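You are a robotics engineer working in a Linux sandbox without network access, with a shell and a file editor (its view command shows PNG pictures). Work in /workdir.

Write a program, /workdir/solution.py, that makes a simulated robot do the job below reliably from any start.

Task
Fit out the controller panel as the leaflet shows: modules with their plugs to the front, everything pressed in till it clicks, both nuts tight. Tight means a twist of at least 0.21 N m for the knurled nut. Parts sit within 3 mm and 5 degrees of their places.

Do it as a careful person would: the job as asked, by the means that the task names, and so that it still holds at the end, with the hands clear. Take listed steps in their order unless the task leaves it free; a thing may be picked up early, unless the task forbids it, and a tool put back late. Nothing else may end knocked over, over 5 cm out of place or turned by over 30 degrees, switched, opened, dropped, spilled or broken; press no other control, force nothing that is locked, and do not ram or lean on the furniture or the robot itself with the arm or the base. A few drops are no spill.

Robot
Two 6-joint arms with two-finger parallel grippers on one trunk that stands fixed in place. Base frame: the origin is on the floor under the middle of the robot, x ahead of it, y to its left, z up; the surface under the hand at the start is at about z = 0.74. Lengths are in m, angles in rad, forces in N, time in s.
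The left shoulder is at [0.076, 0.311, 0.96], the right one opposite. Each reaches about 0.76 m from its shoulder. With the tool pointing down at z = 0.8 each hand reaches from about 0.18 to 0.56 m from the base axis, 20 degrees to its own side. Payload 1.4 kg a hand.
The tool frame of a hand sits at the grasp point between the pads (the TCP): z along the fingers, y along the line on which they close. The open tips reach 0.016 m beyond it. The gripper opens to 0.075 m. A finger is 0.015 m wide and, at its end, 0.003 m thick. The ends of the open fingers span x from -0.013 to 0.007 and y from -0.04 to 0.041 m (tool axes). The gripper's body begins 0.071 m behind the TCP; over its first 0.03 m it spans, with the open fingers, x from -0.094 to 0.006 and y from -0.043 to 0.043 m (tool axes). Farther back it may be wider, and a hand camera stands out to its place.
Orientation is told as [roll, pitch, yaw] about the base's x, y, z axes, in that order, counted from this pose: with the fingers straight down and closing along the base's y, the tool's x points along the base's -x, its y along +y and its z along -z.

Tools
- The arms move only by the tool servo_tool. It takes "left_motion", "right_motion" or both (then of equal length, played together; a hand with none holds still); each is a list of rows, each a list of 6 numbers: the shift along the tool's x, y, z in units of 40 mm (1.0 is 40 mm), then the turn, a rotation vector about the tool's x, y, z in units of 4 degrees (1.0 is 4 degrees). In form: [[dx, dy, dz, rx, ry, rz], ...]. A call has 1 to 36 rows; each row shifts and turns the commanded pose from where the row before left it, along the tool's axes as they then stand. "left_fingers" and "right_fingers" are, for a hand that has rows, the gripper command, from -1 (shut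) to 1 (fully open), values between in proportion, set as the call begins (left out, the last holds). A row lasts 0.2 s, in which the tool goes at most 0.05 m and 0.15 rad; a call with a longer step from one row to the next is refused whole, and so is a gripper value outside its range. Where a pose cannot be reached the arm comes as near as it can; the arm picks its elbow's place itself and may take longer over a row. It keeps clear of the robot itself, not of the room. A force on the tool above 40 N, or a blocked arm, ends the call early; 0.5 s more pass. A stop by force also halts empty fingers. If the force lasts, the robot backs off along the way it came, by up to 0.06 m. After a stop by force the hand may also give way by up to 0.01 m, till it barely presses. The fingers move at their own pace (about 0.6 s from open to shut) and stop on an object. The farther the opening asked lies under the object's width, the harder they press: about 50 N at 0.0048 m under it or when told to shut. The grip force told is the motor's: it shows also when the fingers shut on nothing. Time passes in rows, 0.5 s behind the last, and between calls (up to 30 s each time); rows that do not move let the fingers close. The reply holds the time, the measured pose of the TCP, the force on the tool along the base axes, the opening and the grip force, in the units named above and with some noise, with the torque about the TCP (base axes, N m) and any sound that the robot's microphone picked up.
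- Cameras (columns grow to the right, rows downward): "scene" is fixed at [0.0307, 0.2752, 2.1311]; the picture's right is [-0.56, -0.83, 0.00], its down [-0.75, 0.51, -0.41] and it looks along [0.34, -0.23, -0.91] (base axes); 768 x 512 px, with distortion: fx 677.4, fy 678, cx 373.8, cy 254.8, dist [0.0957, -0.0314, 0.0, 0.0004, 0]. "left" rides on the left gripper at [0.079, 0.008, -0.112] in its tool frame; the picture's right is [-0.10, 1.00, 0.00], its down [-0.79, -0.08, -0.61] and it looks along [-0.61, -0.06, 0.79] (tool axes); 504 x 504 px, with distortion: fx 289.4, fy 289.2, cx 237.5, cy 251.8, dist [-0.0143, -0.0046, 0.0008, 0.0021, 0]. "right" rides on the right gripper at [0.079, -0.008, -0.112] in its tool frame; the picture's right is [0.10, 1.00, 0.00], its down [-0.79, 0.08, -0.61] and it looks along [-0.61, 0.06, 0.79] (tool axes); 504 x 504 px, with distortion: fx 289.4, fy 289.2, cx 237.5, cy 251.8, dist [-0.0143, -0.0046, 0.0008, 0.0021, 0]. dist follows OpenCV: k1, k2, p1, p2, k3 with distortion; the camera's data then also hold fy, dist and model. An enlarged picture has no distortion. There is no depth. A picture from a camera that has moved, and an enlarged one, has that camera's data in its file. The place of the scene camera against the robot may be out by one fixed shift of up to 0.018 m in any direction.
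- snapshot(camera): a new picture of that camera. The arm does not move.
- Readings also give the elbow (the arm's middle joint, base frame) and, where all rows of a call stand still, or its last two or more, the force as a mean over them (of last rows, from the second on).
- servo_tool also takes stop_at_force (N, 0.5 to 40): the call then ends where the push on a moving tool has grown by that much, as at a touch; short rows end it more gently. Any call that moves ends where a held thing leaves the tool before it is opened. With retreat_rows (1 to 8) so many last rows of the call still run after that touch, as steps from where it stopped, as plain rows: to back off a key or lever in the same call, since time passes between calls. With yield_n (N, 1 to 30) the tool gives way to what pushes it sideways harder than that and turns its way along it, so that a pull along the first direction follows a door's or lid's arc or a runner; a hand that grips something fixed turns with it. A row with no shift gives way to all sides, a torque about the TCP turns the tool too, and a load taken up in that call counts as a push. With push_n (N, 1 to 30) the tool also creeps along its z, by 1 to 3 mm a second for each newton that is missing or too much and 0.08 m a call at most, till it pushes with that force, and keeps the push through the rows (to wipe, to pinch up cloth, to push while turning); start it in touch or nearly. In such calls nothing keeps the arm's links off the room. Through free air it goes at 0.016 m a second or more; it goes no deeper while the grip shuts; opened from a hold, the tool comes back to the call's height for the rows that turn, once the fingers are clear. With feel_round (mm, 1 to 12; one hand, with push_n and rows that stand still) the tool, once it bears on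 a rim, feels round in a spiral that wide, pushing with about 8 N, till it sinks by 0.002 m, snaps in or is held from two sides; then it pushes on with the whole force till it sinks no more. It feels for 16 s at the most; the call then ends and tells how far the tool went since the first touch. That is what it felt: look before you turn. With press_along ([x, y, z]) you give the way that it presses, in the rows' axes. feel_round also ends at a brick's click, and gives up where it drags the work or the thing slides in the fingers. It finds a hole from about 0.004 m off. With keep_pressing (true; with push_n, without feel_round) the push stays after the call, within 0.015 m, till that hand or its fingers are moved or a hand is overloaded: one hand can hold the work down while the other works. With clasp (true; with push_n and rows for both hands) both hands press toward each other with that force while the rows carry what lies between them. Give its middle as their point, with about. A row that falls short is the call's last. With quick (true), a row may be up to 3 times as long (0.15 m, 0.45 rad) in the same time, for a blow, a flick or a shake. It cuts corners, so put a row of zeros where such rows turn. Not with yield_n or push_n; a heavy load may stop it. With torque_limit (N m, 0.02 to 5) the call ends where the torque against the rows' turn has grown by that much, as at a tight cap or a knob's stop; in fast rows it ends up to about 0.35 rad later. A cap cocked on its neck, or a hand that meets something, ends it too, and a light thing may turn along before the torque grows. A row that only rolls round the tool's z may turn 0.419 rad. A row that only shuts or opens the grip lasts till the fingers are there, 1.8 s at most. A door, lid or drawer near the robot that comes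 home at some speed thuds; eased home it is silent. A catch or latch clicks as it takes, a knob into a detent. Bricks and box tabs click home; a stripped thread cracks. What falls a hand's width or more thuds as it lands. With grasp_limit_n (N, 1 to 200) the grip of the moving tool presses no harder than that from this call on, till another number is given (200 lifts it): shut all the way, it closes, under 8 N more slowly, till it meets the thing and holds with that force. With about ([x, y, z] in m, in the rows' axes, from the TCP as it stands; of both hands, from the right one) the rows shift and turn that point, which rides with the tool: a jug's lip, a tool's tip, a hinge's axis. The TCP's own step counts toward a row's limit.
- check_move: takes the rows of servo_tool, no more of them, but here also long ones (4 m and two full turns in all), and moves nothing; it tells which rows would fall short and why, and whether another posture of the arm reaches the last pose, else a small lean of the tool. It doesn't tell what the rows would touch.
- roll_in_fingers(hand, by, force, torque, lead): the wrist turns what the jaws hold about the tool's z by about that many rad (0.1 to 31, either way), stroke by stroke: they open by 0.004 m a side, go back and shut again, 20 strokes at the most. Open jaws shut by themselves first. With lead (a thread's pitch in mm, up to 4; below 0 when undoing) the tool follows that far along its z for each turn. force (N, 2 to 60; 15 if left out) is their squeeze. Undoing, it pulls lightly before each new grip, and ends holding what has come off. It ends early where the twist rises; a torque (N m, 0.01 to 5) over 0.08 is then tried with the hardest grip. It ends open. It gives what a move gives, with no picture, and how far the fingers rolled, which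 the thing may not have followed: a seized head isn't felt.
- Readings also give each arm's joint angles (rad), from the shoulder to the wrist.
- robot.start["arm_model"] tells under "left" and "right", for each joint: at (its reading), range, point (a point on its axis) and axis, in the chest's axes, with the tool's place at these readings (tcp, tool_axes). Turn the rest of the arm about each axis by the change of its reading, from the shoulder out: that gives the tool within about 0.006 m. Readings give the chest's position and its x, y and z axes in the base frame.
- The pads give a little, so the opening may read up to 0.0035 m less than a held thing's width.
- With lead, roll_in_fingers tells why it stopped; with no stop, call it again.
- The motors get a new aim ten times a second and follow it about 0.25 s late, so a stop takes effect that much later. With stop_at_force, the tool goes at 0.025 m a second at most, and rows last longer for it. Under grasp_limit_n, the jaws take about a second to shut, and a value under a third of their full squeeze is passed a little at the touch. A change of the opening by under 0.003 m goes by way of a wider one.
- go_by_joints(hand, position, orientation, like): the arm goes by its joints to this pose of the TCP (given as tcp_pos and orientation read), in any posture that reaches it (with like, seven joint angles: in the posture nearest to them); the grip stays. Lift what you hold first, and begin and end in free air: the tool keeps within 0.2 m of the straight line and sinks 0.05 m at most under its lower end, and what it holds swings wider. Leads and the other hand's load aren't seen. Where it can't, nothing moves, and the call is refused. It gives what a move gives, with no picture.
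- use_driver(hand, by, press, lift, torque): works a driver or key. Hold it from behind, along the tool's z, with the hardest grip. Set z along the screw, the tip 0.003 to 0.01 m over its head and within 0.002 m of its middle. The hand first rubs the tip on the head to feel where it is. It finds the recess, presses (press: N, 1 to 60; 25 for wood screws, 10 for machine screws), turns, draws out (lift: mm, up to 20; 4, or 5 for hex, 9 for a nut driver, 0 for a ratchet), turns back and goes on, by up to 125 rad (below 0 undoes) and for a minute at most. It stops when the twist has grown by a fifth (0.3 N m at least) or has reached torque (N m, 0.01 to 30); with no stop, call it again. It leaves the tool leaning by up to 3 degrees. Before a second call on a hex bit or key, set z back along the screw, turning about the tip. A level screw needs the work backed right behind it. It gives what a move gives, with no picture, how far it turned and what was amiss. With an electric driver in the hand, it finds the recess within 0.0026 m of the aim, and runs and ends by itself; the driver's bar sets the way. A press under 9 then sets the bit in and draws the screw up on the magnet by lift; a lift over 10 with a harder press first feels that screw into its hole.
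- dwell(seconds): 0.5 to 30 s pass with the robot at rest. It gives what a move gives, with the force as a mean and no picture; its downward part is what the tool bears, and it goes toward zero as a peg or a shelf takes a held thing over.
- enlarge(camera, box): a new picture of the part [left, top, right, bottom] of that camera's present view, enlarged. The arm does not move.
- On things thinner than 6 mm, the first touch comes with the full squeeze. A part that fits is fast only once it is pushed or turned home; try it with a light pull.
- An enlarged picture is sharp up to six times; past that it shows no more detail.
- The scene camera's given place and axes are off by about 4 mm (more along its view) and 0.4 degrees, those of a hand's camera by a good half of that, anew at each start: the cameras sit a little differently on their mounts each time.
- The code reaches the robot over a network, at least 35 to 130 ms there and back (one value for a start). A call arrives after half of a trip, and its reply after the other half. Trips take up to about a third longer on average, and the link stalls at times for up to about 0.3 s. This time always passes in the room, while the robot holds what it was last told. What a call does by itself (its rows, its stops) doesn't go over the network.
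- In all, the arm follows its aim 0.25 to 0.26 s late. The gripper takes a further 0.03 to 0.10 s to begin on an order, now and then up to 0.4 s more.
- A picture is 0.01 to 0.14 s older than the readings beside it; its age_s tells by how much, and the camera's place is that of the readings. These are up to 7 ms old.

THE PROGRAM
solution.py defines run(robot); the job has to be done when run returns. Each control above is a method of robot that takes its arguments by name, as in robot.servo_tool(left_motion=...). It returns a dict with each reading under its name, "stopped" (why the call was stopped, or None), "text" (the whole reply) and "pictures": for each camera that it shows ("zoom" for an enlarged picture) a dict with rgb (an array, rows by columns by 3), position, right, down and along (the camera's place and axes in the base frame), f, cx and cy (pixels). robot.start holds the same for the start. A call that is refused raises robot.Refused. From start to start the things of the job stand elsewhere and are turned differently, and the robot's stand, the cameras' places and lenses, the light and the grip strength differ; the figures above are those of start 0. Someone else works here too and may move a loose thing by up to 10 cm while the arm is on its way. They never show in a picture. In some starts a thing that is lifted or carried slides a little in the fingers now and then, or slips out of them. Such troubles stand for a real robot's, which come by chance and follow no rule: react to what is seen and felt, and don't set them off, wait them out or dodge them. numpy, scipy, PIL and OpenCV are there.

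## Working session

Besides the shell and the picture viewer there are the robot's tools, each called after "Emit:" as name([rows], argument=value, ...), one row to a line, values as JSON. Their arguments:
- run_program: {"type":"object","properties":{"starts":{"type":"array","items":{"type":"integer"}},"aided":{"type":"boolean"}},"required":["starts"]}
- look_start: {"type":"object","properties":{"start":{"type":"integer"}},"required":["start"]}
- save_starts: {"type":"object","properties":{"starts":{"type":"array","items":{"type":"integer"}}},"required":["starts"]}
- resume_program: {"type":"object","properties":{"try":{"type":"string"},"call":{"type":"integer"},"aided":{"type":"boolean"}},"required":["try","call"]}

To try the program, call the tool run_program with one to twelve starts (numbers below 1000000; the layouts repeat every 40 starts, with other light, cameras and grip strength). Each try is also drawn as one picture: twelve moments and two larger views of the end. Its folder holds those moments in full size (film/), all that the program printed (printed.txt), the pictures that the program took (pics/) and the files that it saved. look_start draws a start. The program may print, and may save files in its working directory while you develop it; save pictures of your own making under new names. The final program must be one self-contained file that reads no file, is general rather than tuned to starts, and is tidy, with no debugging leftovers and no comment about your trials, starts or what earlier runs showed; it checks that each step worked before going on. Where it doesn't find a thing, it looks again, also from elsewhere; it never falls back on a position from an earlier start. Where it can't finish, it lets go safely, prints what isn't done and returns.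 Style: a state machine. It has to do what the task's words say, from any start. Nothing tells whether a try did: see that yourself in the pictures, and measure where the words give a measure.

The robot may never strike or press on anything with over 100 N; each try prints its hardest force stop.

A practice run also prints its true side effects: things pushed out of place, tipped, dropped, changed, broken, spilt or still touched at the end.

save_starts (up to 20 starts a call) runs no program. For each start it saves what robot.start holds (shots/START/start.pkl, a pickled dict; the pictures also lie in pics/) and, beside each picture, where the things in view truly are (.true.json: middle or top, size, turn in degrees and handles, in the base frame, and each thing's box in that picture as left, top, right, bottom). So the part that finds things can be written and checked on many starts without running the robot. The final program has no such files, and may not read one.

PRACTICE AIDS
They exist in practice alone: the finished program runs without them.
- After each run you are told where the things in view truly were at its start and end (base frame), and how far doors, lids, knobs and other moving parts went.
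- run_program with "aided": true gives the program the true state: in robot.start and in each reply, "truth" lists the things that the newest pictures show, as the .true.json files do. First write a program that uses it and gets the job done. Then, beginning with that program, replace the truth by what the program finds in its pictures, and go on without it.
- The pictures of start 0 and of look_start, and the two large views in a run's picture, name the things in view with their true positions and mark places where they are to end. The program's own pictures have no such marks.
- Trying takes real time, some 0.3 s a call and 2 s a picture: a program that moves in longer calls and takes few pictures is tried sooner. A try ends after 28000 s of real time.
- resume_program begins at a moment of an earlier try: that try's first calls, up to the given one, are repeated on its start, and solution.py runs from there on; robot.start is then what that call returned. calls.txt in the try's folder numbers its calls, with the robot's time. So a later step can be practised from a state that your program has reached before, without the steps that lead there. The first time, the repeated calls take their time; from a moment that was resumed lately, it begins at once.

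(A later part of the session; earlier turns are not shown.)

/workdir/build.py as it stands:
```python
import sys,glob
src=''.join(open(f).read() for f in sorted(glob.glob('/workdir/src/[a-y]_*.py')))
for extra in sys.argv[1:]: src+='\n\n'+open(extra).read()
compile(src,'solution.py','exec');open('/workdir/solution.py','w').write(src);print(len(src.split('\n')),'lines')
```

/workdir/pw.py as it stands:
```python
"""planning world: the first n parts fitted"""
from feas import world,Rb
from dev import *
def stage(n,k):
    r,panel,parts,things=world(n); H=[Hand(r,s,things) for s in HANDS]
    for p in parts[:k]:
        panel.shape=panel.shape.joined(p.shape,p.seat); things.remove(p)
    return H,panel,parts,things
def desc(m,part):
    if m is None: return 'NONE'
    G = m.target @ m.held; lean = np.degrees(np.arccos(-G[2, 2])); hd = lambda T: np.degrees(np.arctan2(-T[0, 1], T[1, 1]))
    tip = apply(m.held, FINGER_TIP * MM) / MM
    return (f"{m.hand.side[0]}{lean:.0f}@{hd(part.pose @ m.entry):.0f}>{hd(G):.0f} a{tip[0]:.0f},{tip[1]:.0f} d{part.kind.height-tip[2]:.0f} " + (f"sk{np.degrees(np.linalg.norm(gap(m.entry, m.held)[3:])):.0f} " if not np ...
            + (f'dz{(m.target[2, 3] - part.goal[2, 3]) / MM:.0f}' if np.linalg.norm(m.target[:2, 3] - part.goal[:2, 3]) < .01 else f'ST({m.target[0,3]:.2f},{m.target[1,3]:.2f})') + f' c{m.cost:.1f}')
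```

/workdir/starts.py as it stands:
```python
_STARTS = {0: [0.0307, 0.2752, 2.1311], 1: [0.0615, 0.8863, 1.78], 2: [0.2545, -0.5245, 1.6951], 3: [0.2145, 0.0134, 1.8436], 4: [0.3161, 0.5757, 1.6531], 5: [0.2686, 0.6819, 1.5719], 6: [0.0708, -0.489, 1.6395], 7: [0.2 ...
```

```bash
cd /workdir && cat plan.py; (timeout 500 python t13.py "[0,1,2,3,5,6]" "range(20)" 4.5 > v/t13a.txt 2>&1 &) ; timeout 500 python t13.py "[7,8,9,10,11,13]" "range(20)" 4.5 2>&1 | cut -c1-260; sleep 5; cut -c1-260 v/t13a.txt
```

```text
_M = [0, 1, 2, 3, 4]; _NU = [18, 19]
_PLAN = {2: _M, 3: _M, 6: _M, 10: _M, 15: _M, 17: _NU, 18: _NU, 19: _NU, 0: _NU, 5: _NU, 9: [17], 13: [17]}
_TOSS = set(_PLAN); _DROPS = set(); _SEED = 0
7 1: l65@6>-0 a18,0 d20 dz6 c6.3 | 3: l60@-23>-0 a8,0 d17 dz6 c6.4 | 17: r50@-43>90 a1,0 d6 sk45 dz0 c7.9 | 18: r25@-15>-45 a-3,1 d13 ST(0.36,-0.12) c4.6 l20@-30>-0 a-4,0 d13 dz7 c0.3 5s
8 1: l50@-23>-0 a-12,0 d20 dz6 c5.8 | 17: [brass nut] r25@15>15 a-3,-1 d13 ST(0.36,-0.24) c4.7 r55@53>90 a-4,0 d13 sk30 dz8 c4.5 4s
9 1: l70@-6>-0 a10,0 d14 sk20 dz6 c7.1 | 3: l60@-27>-0 a8,0 d17 dz6 c5.9 | 17: r45@-49>90 a1,0 d13 sk45 dz8 c6.9 4s
10 3: l50@21>-0 a5,0 d20 dz6 c4.5 | 17: r55@52>90 a25,-0 d10 sk45 dz8 c10.9 5s
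11 3: l45@-15>-0 a1,0 d14 dz6 c5.3 | 17: [brass nut] r30@-0>-0 a-2,0 d13 ST(0.36,-0.12) c4.7 r50@59>90 a-3,0 d13 sk30 dz8 c4.4 | 19: r55@-0>60 a2,0 d8 ST(0.36,-0.24) c9.4 r30@60>-0 a-2,0 d13 dz7 c0.6 5s
13 3: l45@-14>-0 a1,0 d14 dz6 c5.4 | 17: r55@63>90 a-4,0 d13 sk30 dz8 c5.8 5s
0 1: [red module] l25@-13>30 a-3,0 d20 ST(0.36,0.00) c4.6 l60@-20>-0 a8,0 d17 dz6 c4.6 | 17: r55@62>90 a-4,0 d13 sk30 dz8 c5.3 | 19: r50@-0>60 a3,0 d13 ST(0.36,-0.24) c5.1 r30@60>-0 a-2,0 d13 dz7 c0.6 7s
1 3: l50@19>-0 a5,0 d20 dz6 c4.6 4s
2 1: l70@35>-0 a10,0 d14 dz6 c5.0 | 3: l50@-9>-0 a5,0 d20 dz6 c5.0 | 17: r50@48>90 a-3,0 d13 sk45 dz8 c5.6 | 18: r30@-0>-60 a-2,0 d13 ST(0.36,-0.12) c4.7 l20@-60>-0 a-4,0 d13 dz7 c0.3 4s
3 1: [yellow module] l35@-0>-0 a0,0 d20 ST(0.36,-0.12) c4.9 l58@-18>-0 a7,0 d17 dz6 c6.7 | 17: r45@-34>90 a1,0 d13 sk45 dz8 c6.3 | 18: r25@30>-60 a-3,-1 d13 ST(0.36,-0.12) c4.6 l20@-90>-0 a-4,0 d13 dz7 c0.3 5s
5 17: r50@-42>90 a1,0 d6 sk45 dz0 c7.8 | 18: r30@45>-45 a-1,-1 d13 ST(0.36,-0.12) c4.7 l20@-90>-0 a-4,0 d13 dz7 c0.3 4s
6 3: l50@8>-0 a5,0 d20 dz6 c4.5 | 17: r45@59>90 a-1,0 d13 sk30 dz8 c5.0 | 18: r20@60>-30 a-2,-4 d13 ST(0.36,-0.12) c4.6 l20@-90>-0 a-4,0 d13 dz7 c0.3 4s
```

```bash
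cd /workdir && cat > plan.py <<'E'
_NU = [18, 19]
_PLAN = {2: [0, 2], 3: [3, 4], 6: [1, 3], 15: [0, 4], 17: _NU, 18: _NU, 19: [18], 0: _NU, 5: [18], 9: [17], 13: [17], 12: [17]}
_TOSS = set(_PLAN); _DROPS = set(); _SEED = 7
E
cp plan.py plan_toss.py; python build.py starts.py plan.py devtail.py && timeout 500 python fake.py 2>&1 | tail -12 | cut -c1-200
```

```text
2876 lines
[91 148s]     brass nut left lean 20 to -0 tip [-4. -0.  2.] skew 0 seat dz 7 cost 0.2
[91 148s]     TOSS-OK brass nut {'survey': 1, 'calibrate': 1, 'tour': 1, 'choose': 2, 'plan': 2, 'approach': 2, 'pick': 2, 'carry': 2, 'set_down': 1, 'look_around': 1}
[93 155s]     DROP brass nut [565.9 280.8 850.6  49.8 -28.6 -37.4] tilt 56
```

```bash
cd /workdir && tail -25 fake.py | cut -c1-220; ls; 
```

```text
            if rows and a.chain.slack(a.q)<-.1: print('unreachable',h,a.chain.slack(a.q))
            s.r[h+'_tcp_pos']=s.T[h][:3,3];s.r[h+'_orientation']=Rot.from_matrix(s.T[h][:3,:3]@g['TOOL_DOWN']).as_euler('xyz');s.r[h+'_joint angles']=np.insert(a.q,2,0)
            if h+'_fingers' in k: s.r[h+'_opening']=max(.0375*(k[h+'_fingers']+1),J[0].move.width*1e-3 if J[0].move else 0)
        s.r['t']+=.6
        return s.reply()
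    def go_by_joints(s,**k): return s.reply()
    def snapshot(s,camera): return s.reply({camera:dict(d['pictures'][camera])})
    def enlarge(s,camera,box): return s.reply({'zoom':dict(d['pictures'][camera])})
g['SEEN']=-1
_f=g['_find']
def ff(pictures,shape,guess,doubt,pivot,others=(),**k):
    if len(sys.argv)>1:_f(pictures,shape,guess,doubt,pivot,others,**k)
    return g['Fit'](guess,1,100,doubt*.1)
g['_find']=ff
J=[];_ji=g['Job'].__init__
def ji(s,r): _ji(s,r);J.append(s)
g['Job'].__init__=ji
Robot.enlarge=lambda s,camera,box: s.reply({'zoom':dict(d['pictures'][camera])})
_p=g['Descent'].press
def pp(s,*a,**k): _p(s,*a,**k);(s.hand.sounds.append("snap") if a[0]>10 else 0);s.hand.send(s.path[-1]+(s.path[-1]-s.path[-2])*(1 if a[0]>10 or J[0].part.kind.name=="module" else 4))
g['Descent'].press=pp
_r=g['Descent'].run
def rr(s,*a,**k): _r(s,*a,**k);s.hand.send(s.path[-1]+(s.path[-1]-s.path[-2])*(2 if J[0].part.kind.name=='nut' else 4 if J[0].part.kind.name=='bar' else 0))
g['Descent'].run=rr
g['run'](Robot());print(os.popen('tail -3 /tmp/fake/log.txt').read())
an10.py
an11.py
an12.py
an13.py
an14.py
an15.py
an16.py
an17.py
an18.py
an19.py
an2.py
an20.py
an21.py
an22.py
an23.py
an24.py
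an25.py
an26.py
an3.py
an4.py
an5.py
an6.py
an7.py
an8.py
an9.py
ana1.py
at1.py
at2.py
at3.py
at4.py
at5.py
at6.py
ba0.py
ba1.py
ba2.py
ba3.py
bal.py
build.py
d1.py
dev.py
devtail.py
e1.py
e2.py
e3.py
e4.py
ed.py
fake.py
feas.py
fing0.py
fing1.py
kin.py
lg.sh
lib0.py
lib1.py
mont.py
nv.py
ov.py
p1.py
pics
plan.py
plan_f.py
plan_keep.py
plan_toss.py
plot.py
pm0.py
pm1.py
pm2.py
pm3.py
pw.py
q1.py
q10.py
q11.py
q12.py
q2.py
q3.py
q4.py
q5.py
q6.py
q7.py
q8.py
q9.py
raw.py
runs
sd0.py
sd1.py
sd2.py
seq.py
shots
show.sh
sid.py
sid2.py
solution.py
src
src_011
src_013
src_014
src_016
src_017
src_018
src_019
src_020
src_021
start0
starts.py
sv.py
sv2.py
t1.py
t10.py
t11.py
t12.py
t13.py
t14.py
t15.py
t16.py
t17.py
t18.py
t19.py
t2.py
t20.py
t3.py
t4.py
t5.py
t6.py
t7.py
t8.py
t9.py
tb.py
tp.py
ts.py
v
x1.py
x2.py
x3.py
xcommon.py
```

Emit:
run_program(starts=[0,2,3,5,6,9,12,13,15,17,18,19])

```text
start 0: the program ran to its end; ended at 621 s after 404 calls; force stops 0; side effects: none; picture: runs/022_start0/film.png
truly, at the start (base frame, m): hold-down bar middle [0.667, -0.255, 0.754], turned -88.0 degrees; power module middle [0.552, 0.254, 0.772], turned -73.0 degrees; processor module middle [0.749, 0.301, 0.772], turned -110.0 degrees; safety module middle [0.672, 0.421, 0.772], turned -97.0 degrees; input module middle [0.653, 0.296, 0.772], turned -75.0 degrees; output module middle [0.612, 0.355, 0.772], turned -103.0 degrees; terminal plug middle [0.48, 0.363, 0.754], turned -90.0 degrees; terminal plug middle [0.48, 0.287, 0.754], turned -90.0 degrees; terminal plug middle [0.48, 0.401, 0.754], turned -90.0 degrees; terminal plug middle [0.48, 0.325, 0.754], turned -90.0 degrees; terminal plug middle [0.48, 0.249, 0.754], turned -90.0 degrees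; plug-in relay middle [0.459, -0.154, 0.76], turned -67.0 degrees; plug-in relay middle [0.382, -0.127, 0.76], turned -108.0 degrees; plug-in relay middle [0.455, -0.246, 0.76], turned -84.0 degrees; plug-in relay middle [0.4, -0.228, 0.76], turned -112.0 degrees; blade fuse middle [0.565, -0.225, 0.759], turned -90.0 degrees
truly, at the end (base frame, m): hold-down bar middle [0.667, -0.255, 0.754], turned -88.0 degrees; power module middle [0.552, 0.255, 0.772], turned -73.0 degrees; processor module middle [0.749, 0.301, 0.772], turned -110.0 degrees; safety module middle [0.672, 0.421, 0.772], turned -97.0 degrees; input module middle [0.655, 0.296, 0.772], turned -73.0 degrees; output module middle [0.618, 0.355, 0.772], turned -110.0 degrees; terminal plug middle [0.48, 0.363, 0.754], turned -90.0 degrees; terminal plug middle [0.48, 0.287, 0.754], turned -90.0 degrees; terminal plug middle [0.48, 0.401, 0.754], turned -90.0 degrees; terminal plug middle [0.48, 0.325, 0.754], turned -90.0 degrees; terminal plug middle [0.48, 0.249, 0.754], turned -89.0 degrees; plug-in relay middle [0.459, -0.154, 0.76], turned -67.0 degrees; plug-in relay middle [0.382, -0.127, 0.76], turned -108.0 degrees; plug-in relay middle [0.455, -0.246, 0.76], turned -84.0 degrees; plug-in relay middle [0.4, -0.228, 0.76], turned -112.0 degrees; blade fuse middle [0.565, -0.225, 0.759], turned -90.0 degrees
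carry: the part slipped out of the fingers
carry: the part slipped out of the fingers
carry: the part slipped out of the fingers
carry: the part slipped out of the fingers
carry: the part slipped out of the fingers
carry: the part slipped out of the fingers
carry: the part slipped out of the fingers
carry: the part slipped out of the fingers
carry: the part slipped out of the fingers
carry: the part slipped out of the fingers
carry: the part slipped out of the fingers
dev time limit

start 2: the program ran to its end; ended at 690 s after 363 calls; force stops 0; side effects: none; picture: runs/022_start2/film.png
truly, at the start (base frame, m): hold-down bar middle [0.669, -0.234, 0.754], turned -87.0 degrees; power module middle [0.577, 0.242, 0.772], turned -72.0 degrees; processor module middle [0.744, 0.321, 0.772], turned -55.0 degrees; safety module middle [0.582, 0.425, 0.772], turned -124.0 degrees; input module middle [0.653, 0.306, 0.772], turned -99.0 degrees; output module middle [0.566, 0.333, 0.772], turned -100.0 degrees; terminal plug middle [0.48, 0.363, 0.754], turned -90.0 degrees; terminal plug middle [0.48, 0.287, 0.754], turned -90.0 degrees; terminal plug middle [0.48, 0.401, 0.754], turned -90.0 degrees; terminal plug middle [0.48, 0.325, 0.754], turned -90.0 degrees; terminal plug middle [0.48, 0.249, 0.754], turned -90.0 degrees; plug-in relay middle [0.386, -0.144, 0.76], turned -97.0 degrees; plug-in relay middle [0.498, -0.247, 0.76], turned -85.0 degrees; plug-in relay middle [0.486, -0.295, 0.76], turned -64.0 degrees; plug-in relay middle [0.371, -0.24, 0.76], turned -54.0 degrees; blade fuse middle [0.565, -0.225, 0.759], turned -90.0 degrees
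truly, at the end (base frame, m): hold-down bar middle [0.669, -0.234, 0.754], turned -87.0 degrees; power module middle [0.529, 0.278, 0.765], turned -141.0 degrees; processor module middle [0.744, 0.321, 0.772], turned -55.0 degrees; safety module middle [0.611, 0.363, 0.774], turned -129.0 degrees; input module middle [0.653, 0.306, 0.772], turned -99.0 degrees; output module middle [0.566, 0.333, 0.772], turned -106.0 degrees; terminal plug middle [0.48, 0.363, 0.754], turned -90.0 degrees; terminal plug middle [0.48, 0.287, 0.754], turned -90.0 degrees; terminal plug middle [0.437, 0.397, 0.751], turned -76.0 degrees; terminal plug middle [0.48, 0.325, 0.754], turned -90.0 degrees; terminal plug middle [0.48, 0.249, 0.754], turned -90.0 degrees; plug-in relay middle [0.386, -0.144, 0.76], turned -97.0 degrees; plug-in relay middle [0.498, -0.247, 0.76], turned -85.0 degrees; plug-in relay middle [0.486, -0.295, 0.76], turned -64.0 degrees; plug-in relay middle [0.371, -0.24, 0.76], turned -54.0 degrees; blade fuse middle [0.565, -0.225, 0.759], turned -90.0 degrees
carry: the part slipped out of the fingers
carry: the part slipped out of the fingers
carry: the part slipped out of the fingers
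carry: the part slipped out of the fingers
carry: the part slipped out of the fingers
dev time limit

start 3: the program ran to its end; ended at 625 s after 333 calls; force stops 1, the hardest at 40 N; side effects: none; picture: runs/022_start3/film.png
truly, at the start (base frame, m): hold-down bar middle [0.678, -0.272, 0.754], turned -79.0 degrees; power module middle [0.587, 0.26, 0.772], turned -81.0 degrees; processor module middle [0.763, 0.285, 0.772], turned -108.0 degrees; safety module middle [0.645, 0.348, 0.772], turned -90.0 degrees; input module middle [0.679, 0.294, 0.772], turned -73.0 degrees; output module middle [0.558, 0.344, 0.772], turned -89.0 degrees; terminal plug middle [0.48, 0.363, 0.754], turned -90.0 degrees; terminal plug middle [0.48, 0.287, 0.754], turned -90.0 degrees; terminal plug middle [0.48, 0.401, 0.754], turned -90.0 degrees; terminal plug middle [0.48, 0.325, 0.754], turned -90.0 degrees; terminal plug middle [0.48, 0.249, 0.754], turned -90.0 degrees; plug-in relay middle [0.447, -0.119, 0.76], turned -132.0 degrees; plug-in relay middle [0.414, -0.23, 0.76], turned -100.0 degrees; plug-in relay middle [0.493, -0.257, 0.76], turned -119.0 degrees; plug-in relay middle [0.491, -0.367, 0.76], turned -49.0 degrees; blade fuse middle [0.565, -0.225, 0.759], turned -90.0 degrees
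truly, at the end (base frame, m): hold-down bar middle [0.69, -0.267, 0.749], turned -94.0 degrees; power module middle [0.587, 0.26, 0.772], turned -81.0 degrees; processor module middle [0.763, 0.285, 0.772], turned -108.0 degrees; safety module middle [0.645, 0.348, 0.772], turned -90.0 degrees; input module middle [0.54, -0.465, 0.754], turned -93.0 degrees; output module middle [0.617, -0.239, 0.761], turned 0.0 degrees; terminal plug middle [0.48, 0.363, 0.754], turned -90.0 degrees; terminal plug middle [0.48, 0.287, 0.754], turned -90.0 degrees; terminal plug middle [0.48, 0.401, 0.754], turned -90.0 degrees; terminal plug middle [0.48, 0.325, 0.754], turned -90.0 degrees; terminal plug middle [0.48, 0.249, 0.754], turned -90.0 degrees; plug-in relay middle [0.447, -0.119, 0.76], turned -132.0 degrees; plug-in relay middle [0.414, -0.23, 0.76], turned -100.0 degrees; plug-in relay middle [0.493, -0.257, 0.76], turned -119.0 degrees; plug-in relay middle [0.491, -0.367, 0.76], turned -49.0 degrees; blade fuse middle [0.565, -0.226, 0.759], turned -90.0 degrees
carry: the part slipped out of the fingers
carry: the part slipped out of the fingers
carry: the part slipped out of the fingers
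carry: the part slipped out of the fingers
pick: stopped in row 5 (right hand): the force on the tool passed its limit at 40 N (the readings are from after the stop); the commanded pose is now the measured one
carry: the part slipped out of the fingers
dev time limit

start 5: the program ran to its end; ended at 120 s after 61 calls; force stops 0; side effects: wc nut1 is still touched; picture: runs/022_start5/film.png
truly, at the start (base frame, m): hold-down bar middle [0.667, -0.255, 0.754], turned -87.0 degrees; power module middle [0.557, 0.247, 0.772], turned -106.0 degrees; processor module middle [0.659, 0.318, 0.772], turned -86.0 degrees; safety module middle [0.579, 0.42, 0.772], turned -51.0 degrees; input module middle [0.648, 0.234, 0.772], turned -93.0 degrees; output module middle [0.563, 0.31, 0.772], turned -98.0 degrees; terminal plug middle [0.48, 0.363, 0.754], turned -90.0 degrees; terminal plug middle [0.48, 0.287, 0.754], turned -90.0 degrees; terminal plug middle [0.48, 0.401, 0.754], turned -90.0 degrees; terminal plug middle [0.48, 0.325, 0.754], turned -90.0 degrees; terminal plug middle [0.48, 0.249, 0.754], turned -90.0 degrees; plug-in relay middle [0.455, -0.176, 0.76], turned -74.0 degrees; plug-in relay middle [0.418, -0.13, 0.76], turned -104.0 degrees; plug-in relay middle [0.44, -0.264, 0.76], turned -86.0 degrees; plug-in relay middle [0.393, -0.215, 0.76], turned -89.0 degrees; blade fuse middle [0.565, -0.225, 0.759], turned -90.0 degrees
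truly, at the end (base frame, m): hold-down bar middle [0.667, -0.255, 0.754], turned -87.0 degrees; power module middle [0.557, 0.247, 0.772], turned -106.0 degrees; processor module middle [0.659, 0.318, 0.772], turned -86.0 degrees; safety module middle [0.579, 0.42, 0.772], turned -51.0 degrees; input module middle [0.648, 0.234, 0.772], turned -93.0 degrees; output module middle [0.563, 0.31, 0.772], turned -98.0 degrees; terminal plug middle [0.48, 0.363, 0.754], turned -90.0 degrees; terminal plug middle [0.48, 0.287, 0.754], turned -90.0 degrees; terminal plug middle [0.48, 0.401, 0.754], turned -90.0 degrees; terminal plug middle [0.48, 0.325, 0.754], turned -90.0 degrees; terminal plug middle [0.48, 0.249, 0.754], turned -90.0 degrees; plug-in relay middle [0.455, -0.176, 0.76], turned -74.0 degrees; plug-in relay middle [0.418, -0.13, 0.76], turned -104.0 degrees; plug-in relay middle [0.44, -0.264, 0.76], turned -86.0 degrees; plug-in relay middle [0.393, -0.215, 0.76], turned -89.0 degrees; blade fuse middle [0.565, -0.225, 0.759], turned -90.0 degrees

start 6: the program ran to its end; ended at 637 s after 271 calls; force stops 0; side effects: none; picture: runs/022_start6/film.png
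truly, at the start (base frame, m): hold-down bar middle [0.643, -0.232, 0.754], turned -91.0 degrees; power module middle [0.559, 0.252, 0.772], turned -83.0 degrees; processor module middle [0.68, 0.372, 0.772], turned -87.0 degrees; safety module middle [0.574, 0.392, 0.772], turned -82.0 degrees; input module middle [0.687, 0.291, 0.772], turned -82.0 degrees; output module middle [0.586, 0.326, 0.772], turned -79.0 degrees; terminal plug middle [0.48, 0.363, 0.754], turned -90.0 degrees; terminal plug middle [0.48, 0.287, 0.754], turned -90.0 degrees; terminal plug middle [0.48, 0.401, 0.754], turned -90.0 degrees; terminal plug middle [0.48, 0.325, 0.754], turned -90.0 degrees; terminal plug middle [0.48, 0.249, 0.754], turned -90.0 degrees; plug-in relay middle [0.367, -0.109, 0.76], turned -88.0 degrees; plug-in relay middle [0.517, -0.166, 0.76], turned -79.0 degrees; plug-in relay middle [0.479, -0.241, 0.76], turned -89.0 degrees; plug-in relay middle [0.473, -0.347, 0.76], turned -92.0 degrees; blade fuse middle [0.565, -0.225, 0.759], turned -90.0 degrees
truly, at the end (base frame, m): hold-down bar middle [0.644, -0.232, 0.754], turned -87.0 degrees; power module middle [0.564, 0.209, 0.755], turned -90.0 degrees; processor module middle [0.703, 0.252, 0.754], turned 54.0 degrees; safety module middle [0.574, 0.392, 0.772], turned -82.0 degrees; input module middle [0.676, -0.165, 0.779], turned -91.0 degrees; output module middle [0.585, 0.327, 0.772], turned -79.0 degrees; terminal plug middle [0.48, 0.363, 0.754], turned -90.0 degrees; terminal plug middle [0.48, 0.287, 0.754], turned -90.0 degrees; terminal plug middle [0.48, 0.401, 0.754], turned -90.0 degrees; terminal plug middle [0.48, 0.325, 0.754], turned -90.0 degrees; terminal plug middle [0.48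, 0.249, 0.754], turned -90.0 degrees; plug-in relay middle [0.367, -0.109, 0.76], turned -88.0 degrees; plug-in relay middle [0.517, -0.166, 0.76], turned -79.0 degrees; plug-in relay middle [0.479, -0.241, 0.76], turned -89.0 degrees; plug-in relay middle [0.473, -0.347, 0.76], turned -92.0 degrees; blade fuse middle [0.565, -0.225, 0.759], turned -90.0 degrees
carry: the part slipped out of the fingers
carry: the part slipped out of the fingers
gave up on white module
carry: the part slipped out of the fingers
dev time limit

start 9: the program ran to its end; ended at 621 s after 386 calls; force stops 0; side effects: none; picture: runs/022_start9/film.png
truly, at the start (base frame, m): hold-down bar middle [0.663, -0.273, 0.754], turned -94.0 degrees; power module middle [0.581, 0.237, 0.772], turned -83.0 degrees; processor module middle [0.784, 0.317, 0.772], turned -116.0 degrees; safety module middle [0.644, 0.416, 0.772], turned -47.0 degrees; input module middle [0.745, 0.241, 0.772], turned -117.0 degrees; output module middle [0.561, 0.343, 0.772], turned -101.0 degrees; terminal plug middle [0.48, 0.363, 0.754], turned -90.0 degrees; terminal plug middle [0.48, 0.287, 0.754], turned -90.0 degrees; terminal plug middle [0.48, 0.401, 0.754], turned -90.0 degrees; terminal plug middle [0.48, 0.325, 0.754], turned -90.0 degrees; terminal plug middle [0.48, 0.249, 0.754], turned -90.0 degrees; plug-in relay middle [0.436, -0.117, 0.76], turned -108.0 degrees; plug-in relay middle [0.507, -0.221, 0.76], turned -70.0 degrees; plug-in relay middle [0.441, -0.302, 0.76], turned -83.0 degrees; plug-in relay middle [0.589, -0.386, 0.76], turned -113.0 degrees; blade fuse middle [0.565, -0.225, 0.759], turned -90.0 degrees
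truly, at the end (base frame, m): hold-down bar middle [0.538, 0.261, 0.746], turned -74.0 degrees; power module middle [0.58, 0.277, 0.754], turned -91.0 degrees; processor module middle [0.784, 0.317, 0.772], turned -116.0 degrees; safety module middle [0.644, 0.416, 0.772], turned -47.0 degrees; input module middle [0.745, 0.241, 0.772], turned -117.0 degrees; terminal plug middle [0.48, 0.287, 0.754], turned -90.0 degrees; terminal plug middle [0.48, 0.401, 0.754], turned -90.0 degrees; terminal plug middle [0.48, 0.248, 0.754], turned -90.0 degrees; plug-in relay middle [0.436, -0.117, 0.76], turned -108.0 degrees; plug-in relay middle [0.507, -0.221, 0.76], turned -70.0 degrees; plug-in relay middle [0.441, -0.302, 0.76], turned -83.0 degrees; plug-in relay middle [0.589, -0.386, 0.76], turned -113.0 degrees; blade fuse middle [0.565, -0.225, 0.759], turned -90.0 degrees; blade fuse middle [0.565, -0.263, 0.759], turned -90.0 degrees; blade fuse middle [0.565, -0.187, 0.759], turned -90.0 degrees; knurled nut middle [0.43, -0.243, 0.747], turned -106.0 degrees
carry: the part slipped out of the fingers
carry: the part slipped out of the fingers
carry: the part slipped out of the fingers
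carry: the part slipped out of the fingers
carry: the part slipped out of the fingers
carry: the part slipped out of the fingers
carry: the part slipped out of the fingers
dev time limit

start 12: the program ran to its end; ended at 626 s after 288 calls; force stops 0; side effects: wc bar is still touched; picture: runs/022_start12/film.png
truly, at the start (base frame, m): hold-down bar middle [0.67, -0.152, 0.751], turned -111.0 degrees; power module middle [0.547, 0.236, 0.772], turned -107.0 degrees; processor module middle [0.731, 0.318, 0.772], turned -107.0 degrees; safety module middle [0.637, 0.38, 0.772], turned -94.0 degrees; input module middle [0.703, 0.252, 0.772], turned -84.0 degrees; output module middle [0.626, 0.22, 0.772], turned -92.0 degrees; terminal plug middle [0.48, 0.363, 0.754], turned -90.0 degrees; terminal plug middle [0.48, 0.287, 0.754], turned -90.0 degrees; terminal plug middle [0.48, 0.401, 0.754], turned -90.0 degrees; terminal plug middle [0.48, 0.325, 0.754], turned -90.0 degrees; terminal plug middle [0.48, 0.249, 0.754], turned -90.0 degrees; plug-in relay middle [0.437, -0.136, 0.76], turned -130.0 degrees; plug-in relay middle [0.499, -0.224, 0.76], turned -79.0 degrees; plug-in relay middle [0.373, -0.238, 0.76], turned -102.0 degrees; plug-in relay middle [0.492, -0.361, 0.76], turned -83.0 degrees; blade fuse middle [0.565, -0.225, 0.759], turned -90.0 degrees
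truly, at the end (base frame, m): hold-down bar middle [0.463, 0.202, 0.787], turned 16.0 degrees; power module middle [0.561, 0.276, 0.754], turned -108.0 degrees; processor module middle [0.731, 0.318, 0.772], turned -107.0 degrees; safety module middle [0.637, 0.38, 0.772], turned -94.0 degrees; input module middle [0.703, 0.252, 0.772], turned -84.0 degrees; output module middle [0.626, 0.22, 0.772], turned -92.0 degrees; terminal plug middle [0.48, 0.363, 0.754], turned -90.0 degrees; terminal plug middle [0.48, 0.287, 0.754], turned -90.0 degrees; terminal plug middle [0.48, 0.401, 0.754], turned -90.0 degrees; terminal plug middle [0.48, 0.325, 0.754], turned -90.0 degrees; terminal plug middle [0.48, 0.249, 0.754], turned -90.0 degrees; plug-in relay middle [0.437, -0.136, 0.76], turned -130.0 degrees; plug-in relay middle [0.499, -0.224, 0.76], turned -79.0 degrees; plug-in relay middle [0.373, -0.238, 0.76], turned -102.0 degrees; plug-in relay middle [0.492, -0.361, 0.76], turned -83.0 degrees; blade fuse middle [0.564, -0.225, 0.759], turned -90.0 degrees
carry: the part slipped out of the fingers
carry: the part slipped out of the fingers
carry: the part slipped out of the fingers
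dev time limit

start 13: the program ran to its end; ended at 624 s after 441 calls; force stops 0; side effects: wc bar is still touched; picture: runs/022_start13/film.png
truly, at the start (base frame, m): hold-down bar middle [0.667, -0.271, 0.754], turned -87.0 degrees; power module middle [0.564, 0.254, 0.772], turned -110.0 degrees; processor module middle [0.668, 0.356, 0.772], turned -76.0 degrees; safety module middle [0.571, 0.382, 0.772], turned -120.0 degrees; input module middle [0.69, 0.268, 0.772], turned -104.0 degrees; output module middle [0.569, 0.317, 0.772], turned -93.0 degrees; terminal plug middle [0.48, 0.363, 0.754], turned -90.0 degrees; terminal plug middle [0.48, 0.287, 0.754], turned -90.0 degrees; terminal plug middle [0.48, 0.401, 0.754], turned -90.0 degrees; terminal plug middle [0.48, 0.325, 0.754], turned -90.0 degrees; terminal plug middle [0.48, 0.249, 0.754], turned -90.0 degrees; plug-in relay middle [0.5, -0.176, 0.76], turned -60.0 degrees; plug-in relay middle [0.491, -0.223, 0.76], turned -104.0 degrees; plug-in relay middle [0.427, -0.269, 0.76], turned -99.0 degrees; plug-in relay middle [0.525, -0.314, 0.76], turned -50.0 degrees; blade fuse middle [0.565, -0.225, 0.759], turned -90.0 degrees
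truly, at the end (base frame, m): hold-down bar middle [0.458, -0.175, 0.802], turned -142.0 degrees; power module middle [0.564, 0.254, 0.772], turned -110.0 degrees; processor module middle [0.668, 0.356, 0.772], turned -76.0 degrees; safety module middle [0.571, 0.382, 0.772], turned -120.0 degrees; input module middle [0.69, 0.268, 0.772], turned -104.0 degrees; output module middle [0.569, 0.317, 0.772], turned -93.0 degrees; terminal plug middle [0.48, 0.363, 0.754], turned -90.0 degrees; terminal plug middle [0.48, 0.287, 0.754], turned -90.0 degrees; terminal plug middle [0.48, 0.401, 0.754], turned -90.0 degrees; terminal plug middle [0.48, 0.325, 0.754], turned -90.0 degrees; terminal plug middle [0.48, 0.249, 0.754], turned -90.0 degrees; plug-in relay middle [0.488, -0.15, 0.751], turned 118.0 degrees; plug-in relay middle [0.5, -0.195, 0.751], turned 73.0 degrees; plug-in relay middle [0.425, -0.288, 0.751], turned 100.0 degrees; plug-in relay middle [0.524, -0.38, 0.751], turned 174.0 degrees; blade fuse middle [0.564, -0.225, 0.759], turned -91.0 degrees
carry: the part slipped out of the fingers
carry: the part slipped out of the fingers
carry: the part slipped out of the fingers
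carry: the part slipped out of the fingers
carry: the part slipped out of the fingers
carry: the part slipped out of the fingers
carry: the part slipped out of the fingers
carry: the part slipped out of the fingers
carry: the part slipped out of the fingers
carry: the part slipped out of the fingers
carry: the part slipped out of the fingers
dev time limit

start 15: the program ran to its end; ended at 625 s after 349 calls; force stops 0; side effects: wc output is still touched; picture: runs/022_start15/film.png
truly, at the start (base frame, m): hold-down bar middle [0.66, -0.249, 0.754], turned -90.0 degrees; power module middle [0.56, 0.255, 0.772], turned -76.0 degrees; processor module middle [0.649, 0.323, 0.772], turned -113.0 degrees; safety module middle [0.636, 0.406, 0.772], turned -112.0 degrees; input module middle [0.66, 0.249, 0.772], turned -99.0 degrees; output module middle [0.564, 0.331, 0.772], turned -99.0 degrees; terminal plug middle [0.48, 0.363, 0.754], turned -90.0 degrees; terminal plug middle [0.48, 0.287, 0.754], turned -90.0 degrees; terminal plug middle [0.48, 0.401, 0.754], turned -90.0 degrees; terminal plug middle [0.48, 0.325, 0.754], turned -90.0 degrees; terminal plug middle [0.48, 0.249, 0.754], turned -90.0 degrees; plug-in relay middle [0.433, -0.129, 0.76], turned -69.0 degrees; plug-in relay middle [0.378, -0.213, 0.76], turned -65.0 degrees; plug-in relay middle [0.485, -0.221, 0.76], turned -105.0 degrees; plug-in relay middle [0.62, -0.376, 0.76], turned -46.0 degrees; blade fuse middle [0.565, -0.225, 0.759], turned -90.0 degrees
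truly, at the end (base frame, m): hold-down bar middle [0.663, -0.25, 0.754], turned -91.0 degrees; power module middle [0.373, 0.31, 0.768], turned -64.0 degrees; processor module middle [0.649, 0.323, 0.772], turned -113.0 degrees; safety module middle [0.636, 0.406, 0.772], turned -112.0 degrees; input module middle [0.66, 0.249, 0.772], turned -99.0 degrees; output module middle [0.347, -0.131, 0.814], turned -60.0 degrees; terminal plug middle [0.48, 0.363, 0.754], turned -90.0 degrees; terminal plug middle [0.48, 0.287, 0.754], turned -90.0 degrees; terminal plug middle [0.48, 0.401, 0.754], turned -90.0 degrees; terminal plug middle [0.48, 0.325, 0.754], turned -90.0 degrees; terminal plug middle [0.48, 0.249, 0.754], turned -90.0 degrees; plug-in relay middle [0.433, -0.129, 0.76], turned -69.0 degrees; plug-in relay middle [0.378, -0.213, 0.76], turned -65.0 degrees; plug-in relay middle [0.485, -0.221, 0.76], turned -105.0 degrees; plug-in relay middle [0.62, -0.376, 0.76], turned -46.0 degrees; blade fuse middle [0.565, -0.225, 0.759], turned -90.0 degrees
carry: the part slipped out of the fingers
carry: the part slipped out of the fingers
carry: the part slipped out of the fingers
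carry: the part slipped out of the fingers
carry: the part slipped out of the fingers
dev time limit

start 17: the program ran to its end; ended at 624 s after 271 calls; force stops 0; side effects: none; picture: runs/022_start17/film.png
truly, at the start (base frame, m): hold-down bar middle [0.692, -0.277, 0.749], turned -101.0 degrees; power module middle [0.574, 0.262, 0.772], turned -84.0 degrees; processor module middle [0.658, 0.337, 0.772], turned -91.0 degrees; safety module middle [0.668, 0.404, 0.772], turned -114.0 degrees; input module middle [0.654, 0.287, 0.772], turned -97.0 degrees; output module middle [0.546, 0.331, 0.772], turned -79.0 degrees; terminal plug middle [0.48, 0.363, 0.754], turned -90.0 degrees; terminal plug middle [0.48, 0.287, 0.754], turned -90.0 degrees; terminal plug middle [0.48, 0.401, 0.754], turned -90.0 degrees; terminal plug middle [0.48, 0.325, 0.754], turned -90.0 degrees; terminal plug middle [0.48, 0.249, 0.754], turned -90.0 degrees; plug-in relay middle [0.426, -0.102, 0.76], turned -68.0 degrees; plug-in relay middle [0.481, -0.234, 0.76], turned -66.0 degrees; plug-in relay middle [0.449, -0.172, 0.76], turned -53.0 degrees; plug-in relay middle [0.353, -0.233, 0.76], turned -49.0 degrees; blade fuse middle [0.565, -0.225, 0.759], turned -90.0 degrees
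truly, at the end (base frame, m): hold-down bar middle [0.692, -0.277, 0.749], turned -101.0 degrees; power module middle [0.574, 0.262, 0.772], turned -84.0 degrees; processor module middle [0.658, 0.337, 0.772], turned -91.0 degrees; safety module middle [0.668, 0.404, 0.772], turned -114.0 degrees; input module middle [0.654, 0.287, 0.772], turned -97.0 degrees; output module middle [0.546, 0.331, 0.772], turned -79.0 degrees; terminal plug middle [0.48, 0.363, 0.754], turned -91.0 degrees; terminal plug middle [0.48, 0.287, 0.754], turned -90.0 degrees; terminal plug middle [0.48, 0.401, 0.754], turned -89.0 degrees; terminal plug middle [0.48, 0.325, 0.754], turned -90.0 degrees; terminal plug middle [0.48, 0.249, 0.754], turned -90.0 degrees; plug-in relay middle [0.426, -0.102, 0.76], turned -68.0 degrees; plug-in relay middle [0.481, -0.234, 0.76], turned -66.0 degrees; plug-in relay middle [0.449, -0.172, 0.76], turned -53.0 degrees; plug-in relay middle [0.353, -0.233, 0.76], turned -49.0 degrees; blade fuse middle [0.565, -0.225, 0.759], turned -90.0 degrees
pick: the part slipped out of the fingers
carry: the part slipped out of the fingers
dev time limit

start 18: the program ran to its end; ended at 634 s after 322 calls; force stops 0; side effects: none; picture: runs/022_start18/film.png
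truly, at the start (base frame, m): hold-down bar middle [0.712, -0.25, 0.744], turned -99.0 degrees; power module middle [0.556, 0.237, 0.772], turned -98.0 degrees; processor module middle [0.669, 0.319, 0.772], turned -90.0 degrees; safety module middle [0.573, 0.404, 0.772], turned -116.0 degrees; input module middle [0.638, 0.242, 0.772], turned -95.0 degrees; output module middle [0.589, 0.345, 0.772], turned -88.0 degrees; terminal plug middle [0.48, 0.363, 0.754], turned -90.0 degrees; terminal plug middle [0.48, 0.287, 0.754], turned -90.0 degrees; terminal plug middle [0.48, 0.401, 0.754], turned -90.0 degrees; terminal plug middle [0.48, 0.325, 0.754], turned -90.0 degrees; terminal plug middle [0.48, 0.249, 0.754], turned -90.0 degrees; plug-in relay middle [0.446, -0.067, 0.76], turned -87.0 degrees; plug-in relay middle [0.476, -0.165, 0.76], turned -60.0 degrees; plug-in relay middle [0.415, -0.234, 0.76], turned -80.0 degrees; plug-in relay middle [0.5, -0.334, 0.76], turned -98.0 degrees; blade fuse middle [0.565, -0.225, 0.759], turned -90.0 degrees
truly, at the end (base frame, m): hold-down bar middle [0.712, -0.25, 0.744], turned -99.0 degrees; power module middle [0.556, 0.237, 0.772], turned -98.0 degrees; processor module middle [0.669, 0.319, 0.772], turned -90.0 degrees; safety module middle [0.573, 0.404, 0.772], turned -116.0 degrees; input module middle [0.638, 0.242, 0.772], turned -95.0 degrees; output module middle [0.589, 0.345, 0.772], turned -88.0 degrees; terminal plug middle [0.48, 0.363, 0.754], turned -90.0 degrees; terminal plug middle [0.48, 0.287, 0.754], turned -90.0 degrees; terminal plug middle [0.48, 0.401, 0.754], turned -90.0 degrees; terminal plug middle [0.48, 0.325, 0.754], turned -90.0 degrees; terminal plug middle [0.48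, 0.248, 0.754], turned -90.0 degrees; plug-in relay middle [0.446, -0.067, 0.76], turned -87.0 degrees; plug-in relay middle [0.476, -0.165, 0.76], turned -60.0 degrees; plug-in relay middle [0.415, -0.234, 0.76], turned -80.0 degrees; plug-in relay middle [0.5, -0.334, 0.76], turned -98.0 degrees; blade fuse middle [0.565, -0.225, 0.759], turned -90.0 degrees
carry: the part slipped out of the fingers
carry: the part slipped out of the fingers
carry: the part slipped out of the fingers
carry: the part slipped out of the fingers
carry: the part slipped out of the fingers
dev time limit

start 19: the program ran to its end; ended at 281 s after 205 calls; force stops 0; side effects: none; picture: runs/022_start19/film.png
truly, at the start (base frame, m): hold-down bar middle [0.708, -0.222, 0.744], turned -94.0 degrees; power module middle [0.551, 0.241, 0.772], turned -89.0 degrees; processor module middle [0.653, 0.38, 0.772], turned -97.0 degrees; safety module middle [0.694, 0.311, 0.772], turned -72.0 degrees; input module middle [0.657, 0.248, 0.772], turned -68.0 degrees; output module middle [0.592, 0.32, 0.772], turned -92.0 degrees; terminal plug middle [0.48, 0.363, 0.754], turned -90.0 degrees; terminal plug middle [0.48, 0.287, 0.754], turned -90.0 degrees; terminal plug middle [0.48, 0.401, 0.754], turned -90.0 degrees; terminal plug middle [0.48, 0.325, 0.754], turned -90.0 degrees; terminal plug middle [0.48, 0.249, 0.754], turned -90.0 degrees; plug-in relay middle [0.353, -0.053, 0.76], turned -97.0 degrees; plug-in relay middle [0.465, -0.209, 0.76], turned -131.0 degrees; plug-in relay middle [0.408, -0.284, 0.76], turned -109.0 degrees; plug-in relay middle [0.396, -0.332, 0.76], turned -84.0 degrees; blade fuse middle [0.565, -0.225, 0.759],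 turned -90.0 degrees
truly, at the end (base frame, m): hold-down bar middle [0.708, -0.222, 0.744], turned -94.0 degrees; power module middle [0.551, 0.241, 0.772], turned -89.0 degrees; processor module middle [0.653, 0.38, 0.772], turned -97.0 degrees; safety module middle [0.702, 0.315, 0.772], turned -69.0 degrees; input module middle [0.655, 0.249, 0.772], turned -59.0 degrees; output module middle [0.592, 0.32, 0.772], turned -92.0 degrees; terminal plug middle [0.48, 0.363, 0.754], turned -90.0 degrees; terminal plug middle [0.48, 0.287, 0.754], turned -90.0 degrees; terminal plug middle [0.48, 0.401, 0.754], turned -90.0 degrees; terminal plug middle [0.48, 0.325, 0.754], turned -90.0 degrees; terminal plug middle [0.48, 0.249, 0.754], turned -90.0 degrees; plug-in relay middle [0.353, -0.053, 0.76], turned -97.0 degrees; plug-in relay middle [0.465, -0.209, 0.76], turned -131.0 degrees; plug-in relay middle [0.408, -0.284, 0.76], turned -109.0 degrees; plug-in relay middle [0.396, -0.332, 0.76], turned -84.0 degrees; blade fuse middle [0.565, -0.225, 0.759], turned -90.0 degrees
carry: the part slipped out of the fingers
gave up on brass nut
The panel is fitted out.
```

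```bash
cd /workdir; python ts.py 022_start0,022_start17,022_start18,022_start19,022_start5 0 9999 1300; tail -12 runs/022_start5/log.txt | cut -c1-200
```

```text
## 022_start0 t (r20 st 4.4) a P32 NONE SD39 LA47 (l20 S 0.3) a P53 OK 
 DROP brass@61 t56 (r55 st 5.2) a P69 NONE SD75 LA83 (l20 S 0.3) a P89 OK 
 DROP brass@97 t60 F101 {0.85 -0 0 100} {0.82 -0 -0 100} t (l35 S 2.0) a P115 OK 
 DROP brass@123 t61 (l50 st 6.5) a P130 NONE SD137 LA145 (l20 S 0.3) a P151 OK 
 DROP brass@159 t10 F163 {0.86 -0 0 100} {0.81 -0 0 100} t (l20 S 0.3) a P177 OK 
 DROP brass@185 t62 (l20 S 7.7) a LA192 (l20 S 0.5) a P197 OK 
 DROP brass@205 t62 F209 {0.83 -0 -0 100} {0.82 -0 -0 100} t (l30 S 4.2) a P223 ATT NONE F225 {0.82 -0 -0 100} {0.80 -0 0 100} t (l35 S 5.5) a P239 OK 
 DROP brass@248 t11 (l20 S 7.7) a LA256 (l20 S 0.5) a P261 OK 
 DROP brass@269 t60 F273 {0.88 -0 0 100} {0.79 -0 0 100} t (l25 S 2.2) a P287 OK 
 DROP brass@295 t64 (l25 S 8.0) a LA302 (l20 S 0.3) a P307 OK 
 DROP brass@316 t63 F320 {0.86 -0 0 100} {0.80 -0 0 100} t (l20 S 0.3) a P334 OK 
 DROP brass@342 t61 (l25 S 7.9) a LA350 F352 {0.69 100 0 -0} {0.53 100 -0 -0} t NONE F363 {0.80 -0 0 100} {0.64 95 26 -15} t (l25 S 8.9) a LA376 F {0.52 100 0 0} NONE F389 {0.79 -0 0 100} {0.64 85 50 -16} t (l20 S 9.5) a LA402
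## 022_start17 t (r20 st 4.4) a P41 NONE SD47 LA55 F57 t (r20 st 4.4) a P81 NONE SD87 LA95 {0.70 -0 -0 100} (l20 S 0.3) a P101 (r30 st 7.4) a (r40 st 6.5) a LA116 {0.71 100 -0 0} (r30 st 7.6) a P121 LA123 {0.71 100 0 0} (r5 st 7.9) a LA128 {0.72 100 0 0} F130 {0.83 -0 0 100} t (l20 S 0.3) a P149 OK 
 DROP brass@157 t2 (r30 st 7.6) a (r40 st 6.6) a LA168 F170 {0.58 100 0 -0} t (r30 st 7.5) a LA189 {0.73 100 -0 -0} (r5 st 7.8) a LA194 {0.72 100 0 0} (r40 st 8.3) a LA199 {0.69 100 -0 -0} F201 {0.57 100 0 -0} t (r50 st 8.1) a P226 LA228 {0.73 100 0 0} (r10 st 8.5) a P233 LA237 {0.71 100 -0 -0} (r30 st 8.4) a LA242 {0.71 100 0 0} (r25 st 8.6) a P247 LA249 {0.74 100 0 0} F251 {0.58 100 0 -0} t (r40 st 8.6) a LA269 {0.73 100 0 0}
## 022_start18 t (r20 st 4.4) a P32 NONE SD38 LA46 (l20 S 0.3) a P52 OK 
 DROP brass@60 t65 (r35 st 4.8) a P68 NONE SD74 LA82 (l20 S 0.3) a P88 OK 
 DROP brass@96 t61 F100 {0.83 -0 -0 100} t (l20 S 0.3) a P148 OK 
 DROP brass@156 t61 F160 t (l40 S 2.7) a P208 OK 
 DROP brass@216 t90 F220 {0.64 97 24 -6} t (l40 S 2.5) a P267 OK 
 DROP brass@275 t90 F279 {0.58 100 0 -0} t
## 022_start19 t (r20 st 4.4) a P32 NONE SD38 LA46 (l20 S 0.3) a P52 OK 
 DROP brass@60 t64 F64 {0.78 -0 -0 100} t (l40 S 10.6) a LA78 {0.70 -0 -0 -100} NONE F80 {0.77 0 0 100} t (l40 S 11.6) a LA94 {0.65 0 -0 -100} NONE F {0.52 100 -0 -0} NONE F107 {0.79 -0 -0 100} t (l40 S 12.6) a LA120 {0.61 -0 0 -100} NONE F {0.51 100 -0 -0} NONE F133 {0.79 -0 -0 100} t (l40 S 13.6) a LA146 {0.63 -0 -0 -100} F NONE F159 {0.78 -0 -0 100} t (l40 S 14.6) a LA173 {0.57 0 -0 -100} NONE F {0.51 100 -0 -0} NONE F186 {0.78 0 0 100} t (l40 S 15.6) a LA199 {0.68 0 -0 -100} NONE GIVEUP

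## 022_start5 t (r20 st 4.4) a P31 NONE SD37 LA45 (l20 S 0.3) a P51 OK 
 DROP brass@59 t62
[47 90s] == plan brass nut
[47 90s]     brass nut left lean 20 from 2 to -0 tip [-4.  0.  2.] skew 0 seat dz 7 cost 0.3
[47 90s] == approach brass nut
[51 102s]    fit#14 brass nut 0.95/61 d [ 1.7 -0.5 -1.4  0.2  0.1 -0.2] prior [ 8.5  8.6  4.4  1.3  1.2 10.9] post [ 1.5  0.3  1.5  1.   0.9 10.8] 0.0s
[51 102s] == pick brass nut
[53 104s]    fit#15 brass nut 0.97/153 d [-1.7  0.4  1.3 -0.4  0.1  3.9] prior [ 5.9  5.7  2.1  1.1  1.  10.8] post [0.6 0.1 0.5 0.3 0.3 2.2] 0.0s
[57 109s]    fit#16 brass nut 0.98/115 d [-0.2  0.1 -0.7  0.2  0.5 -4. ] prior [3.  1.5 3.  6.  6.  6. ] post [0.5 0.1 0.4 0.3 0.4 2.6] 0.0s
[57 109s]     opening 26.2 hold vs plan [-1.5  0.1  0.1  0.3  0.4 -4. ]
[57 109s] == carry brass nut
[57 109s]     brass nut left lean 20 to 4 tip [-3. -0.  2.] skew 0 seat dz 7 cost 0.2
[57 109s]     TOSS-OK brass nut {'survey': 1, 'calibrate': 1, 'tour': 1, 'choose': 2, 'plan': 2, 'approach': 2, 'pick': 2, 'carry': 2, 'set_down': 1, 'look_around': 1}
[59 117s]     DROP brass nut [533.7 153.9 824.8 -56.1 -30.9  49.5] tilt 62
```

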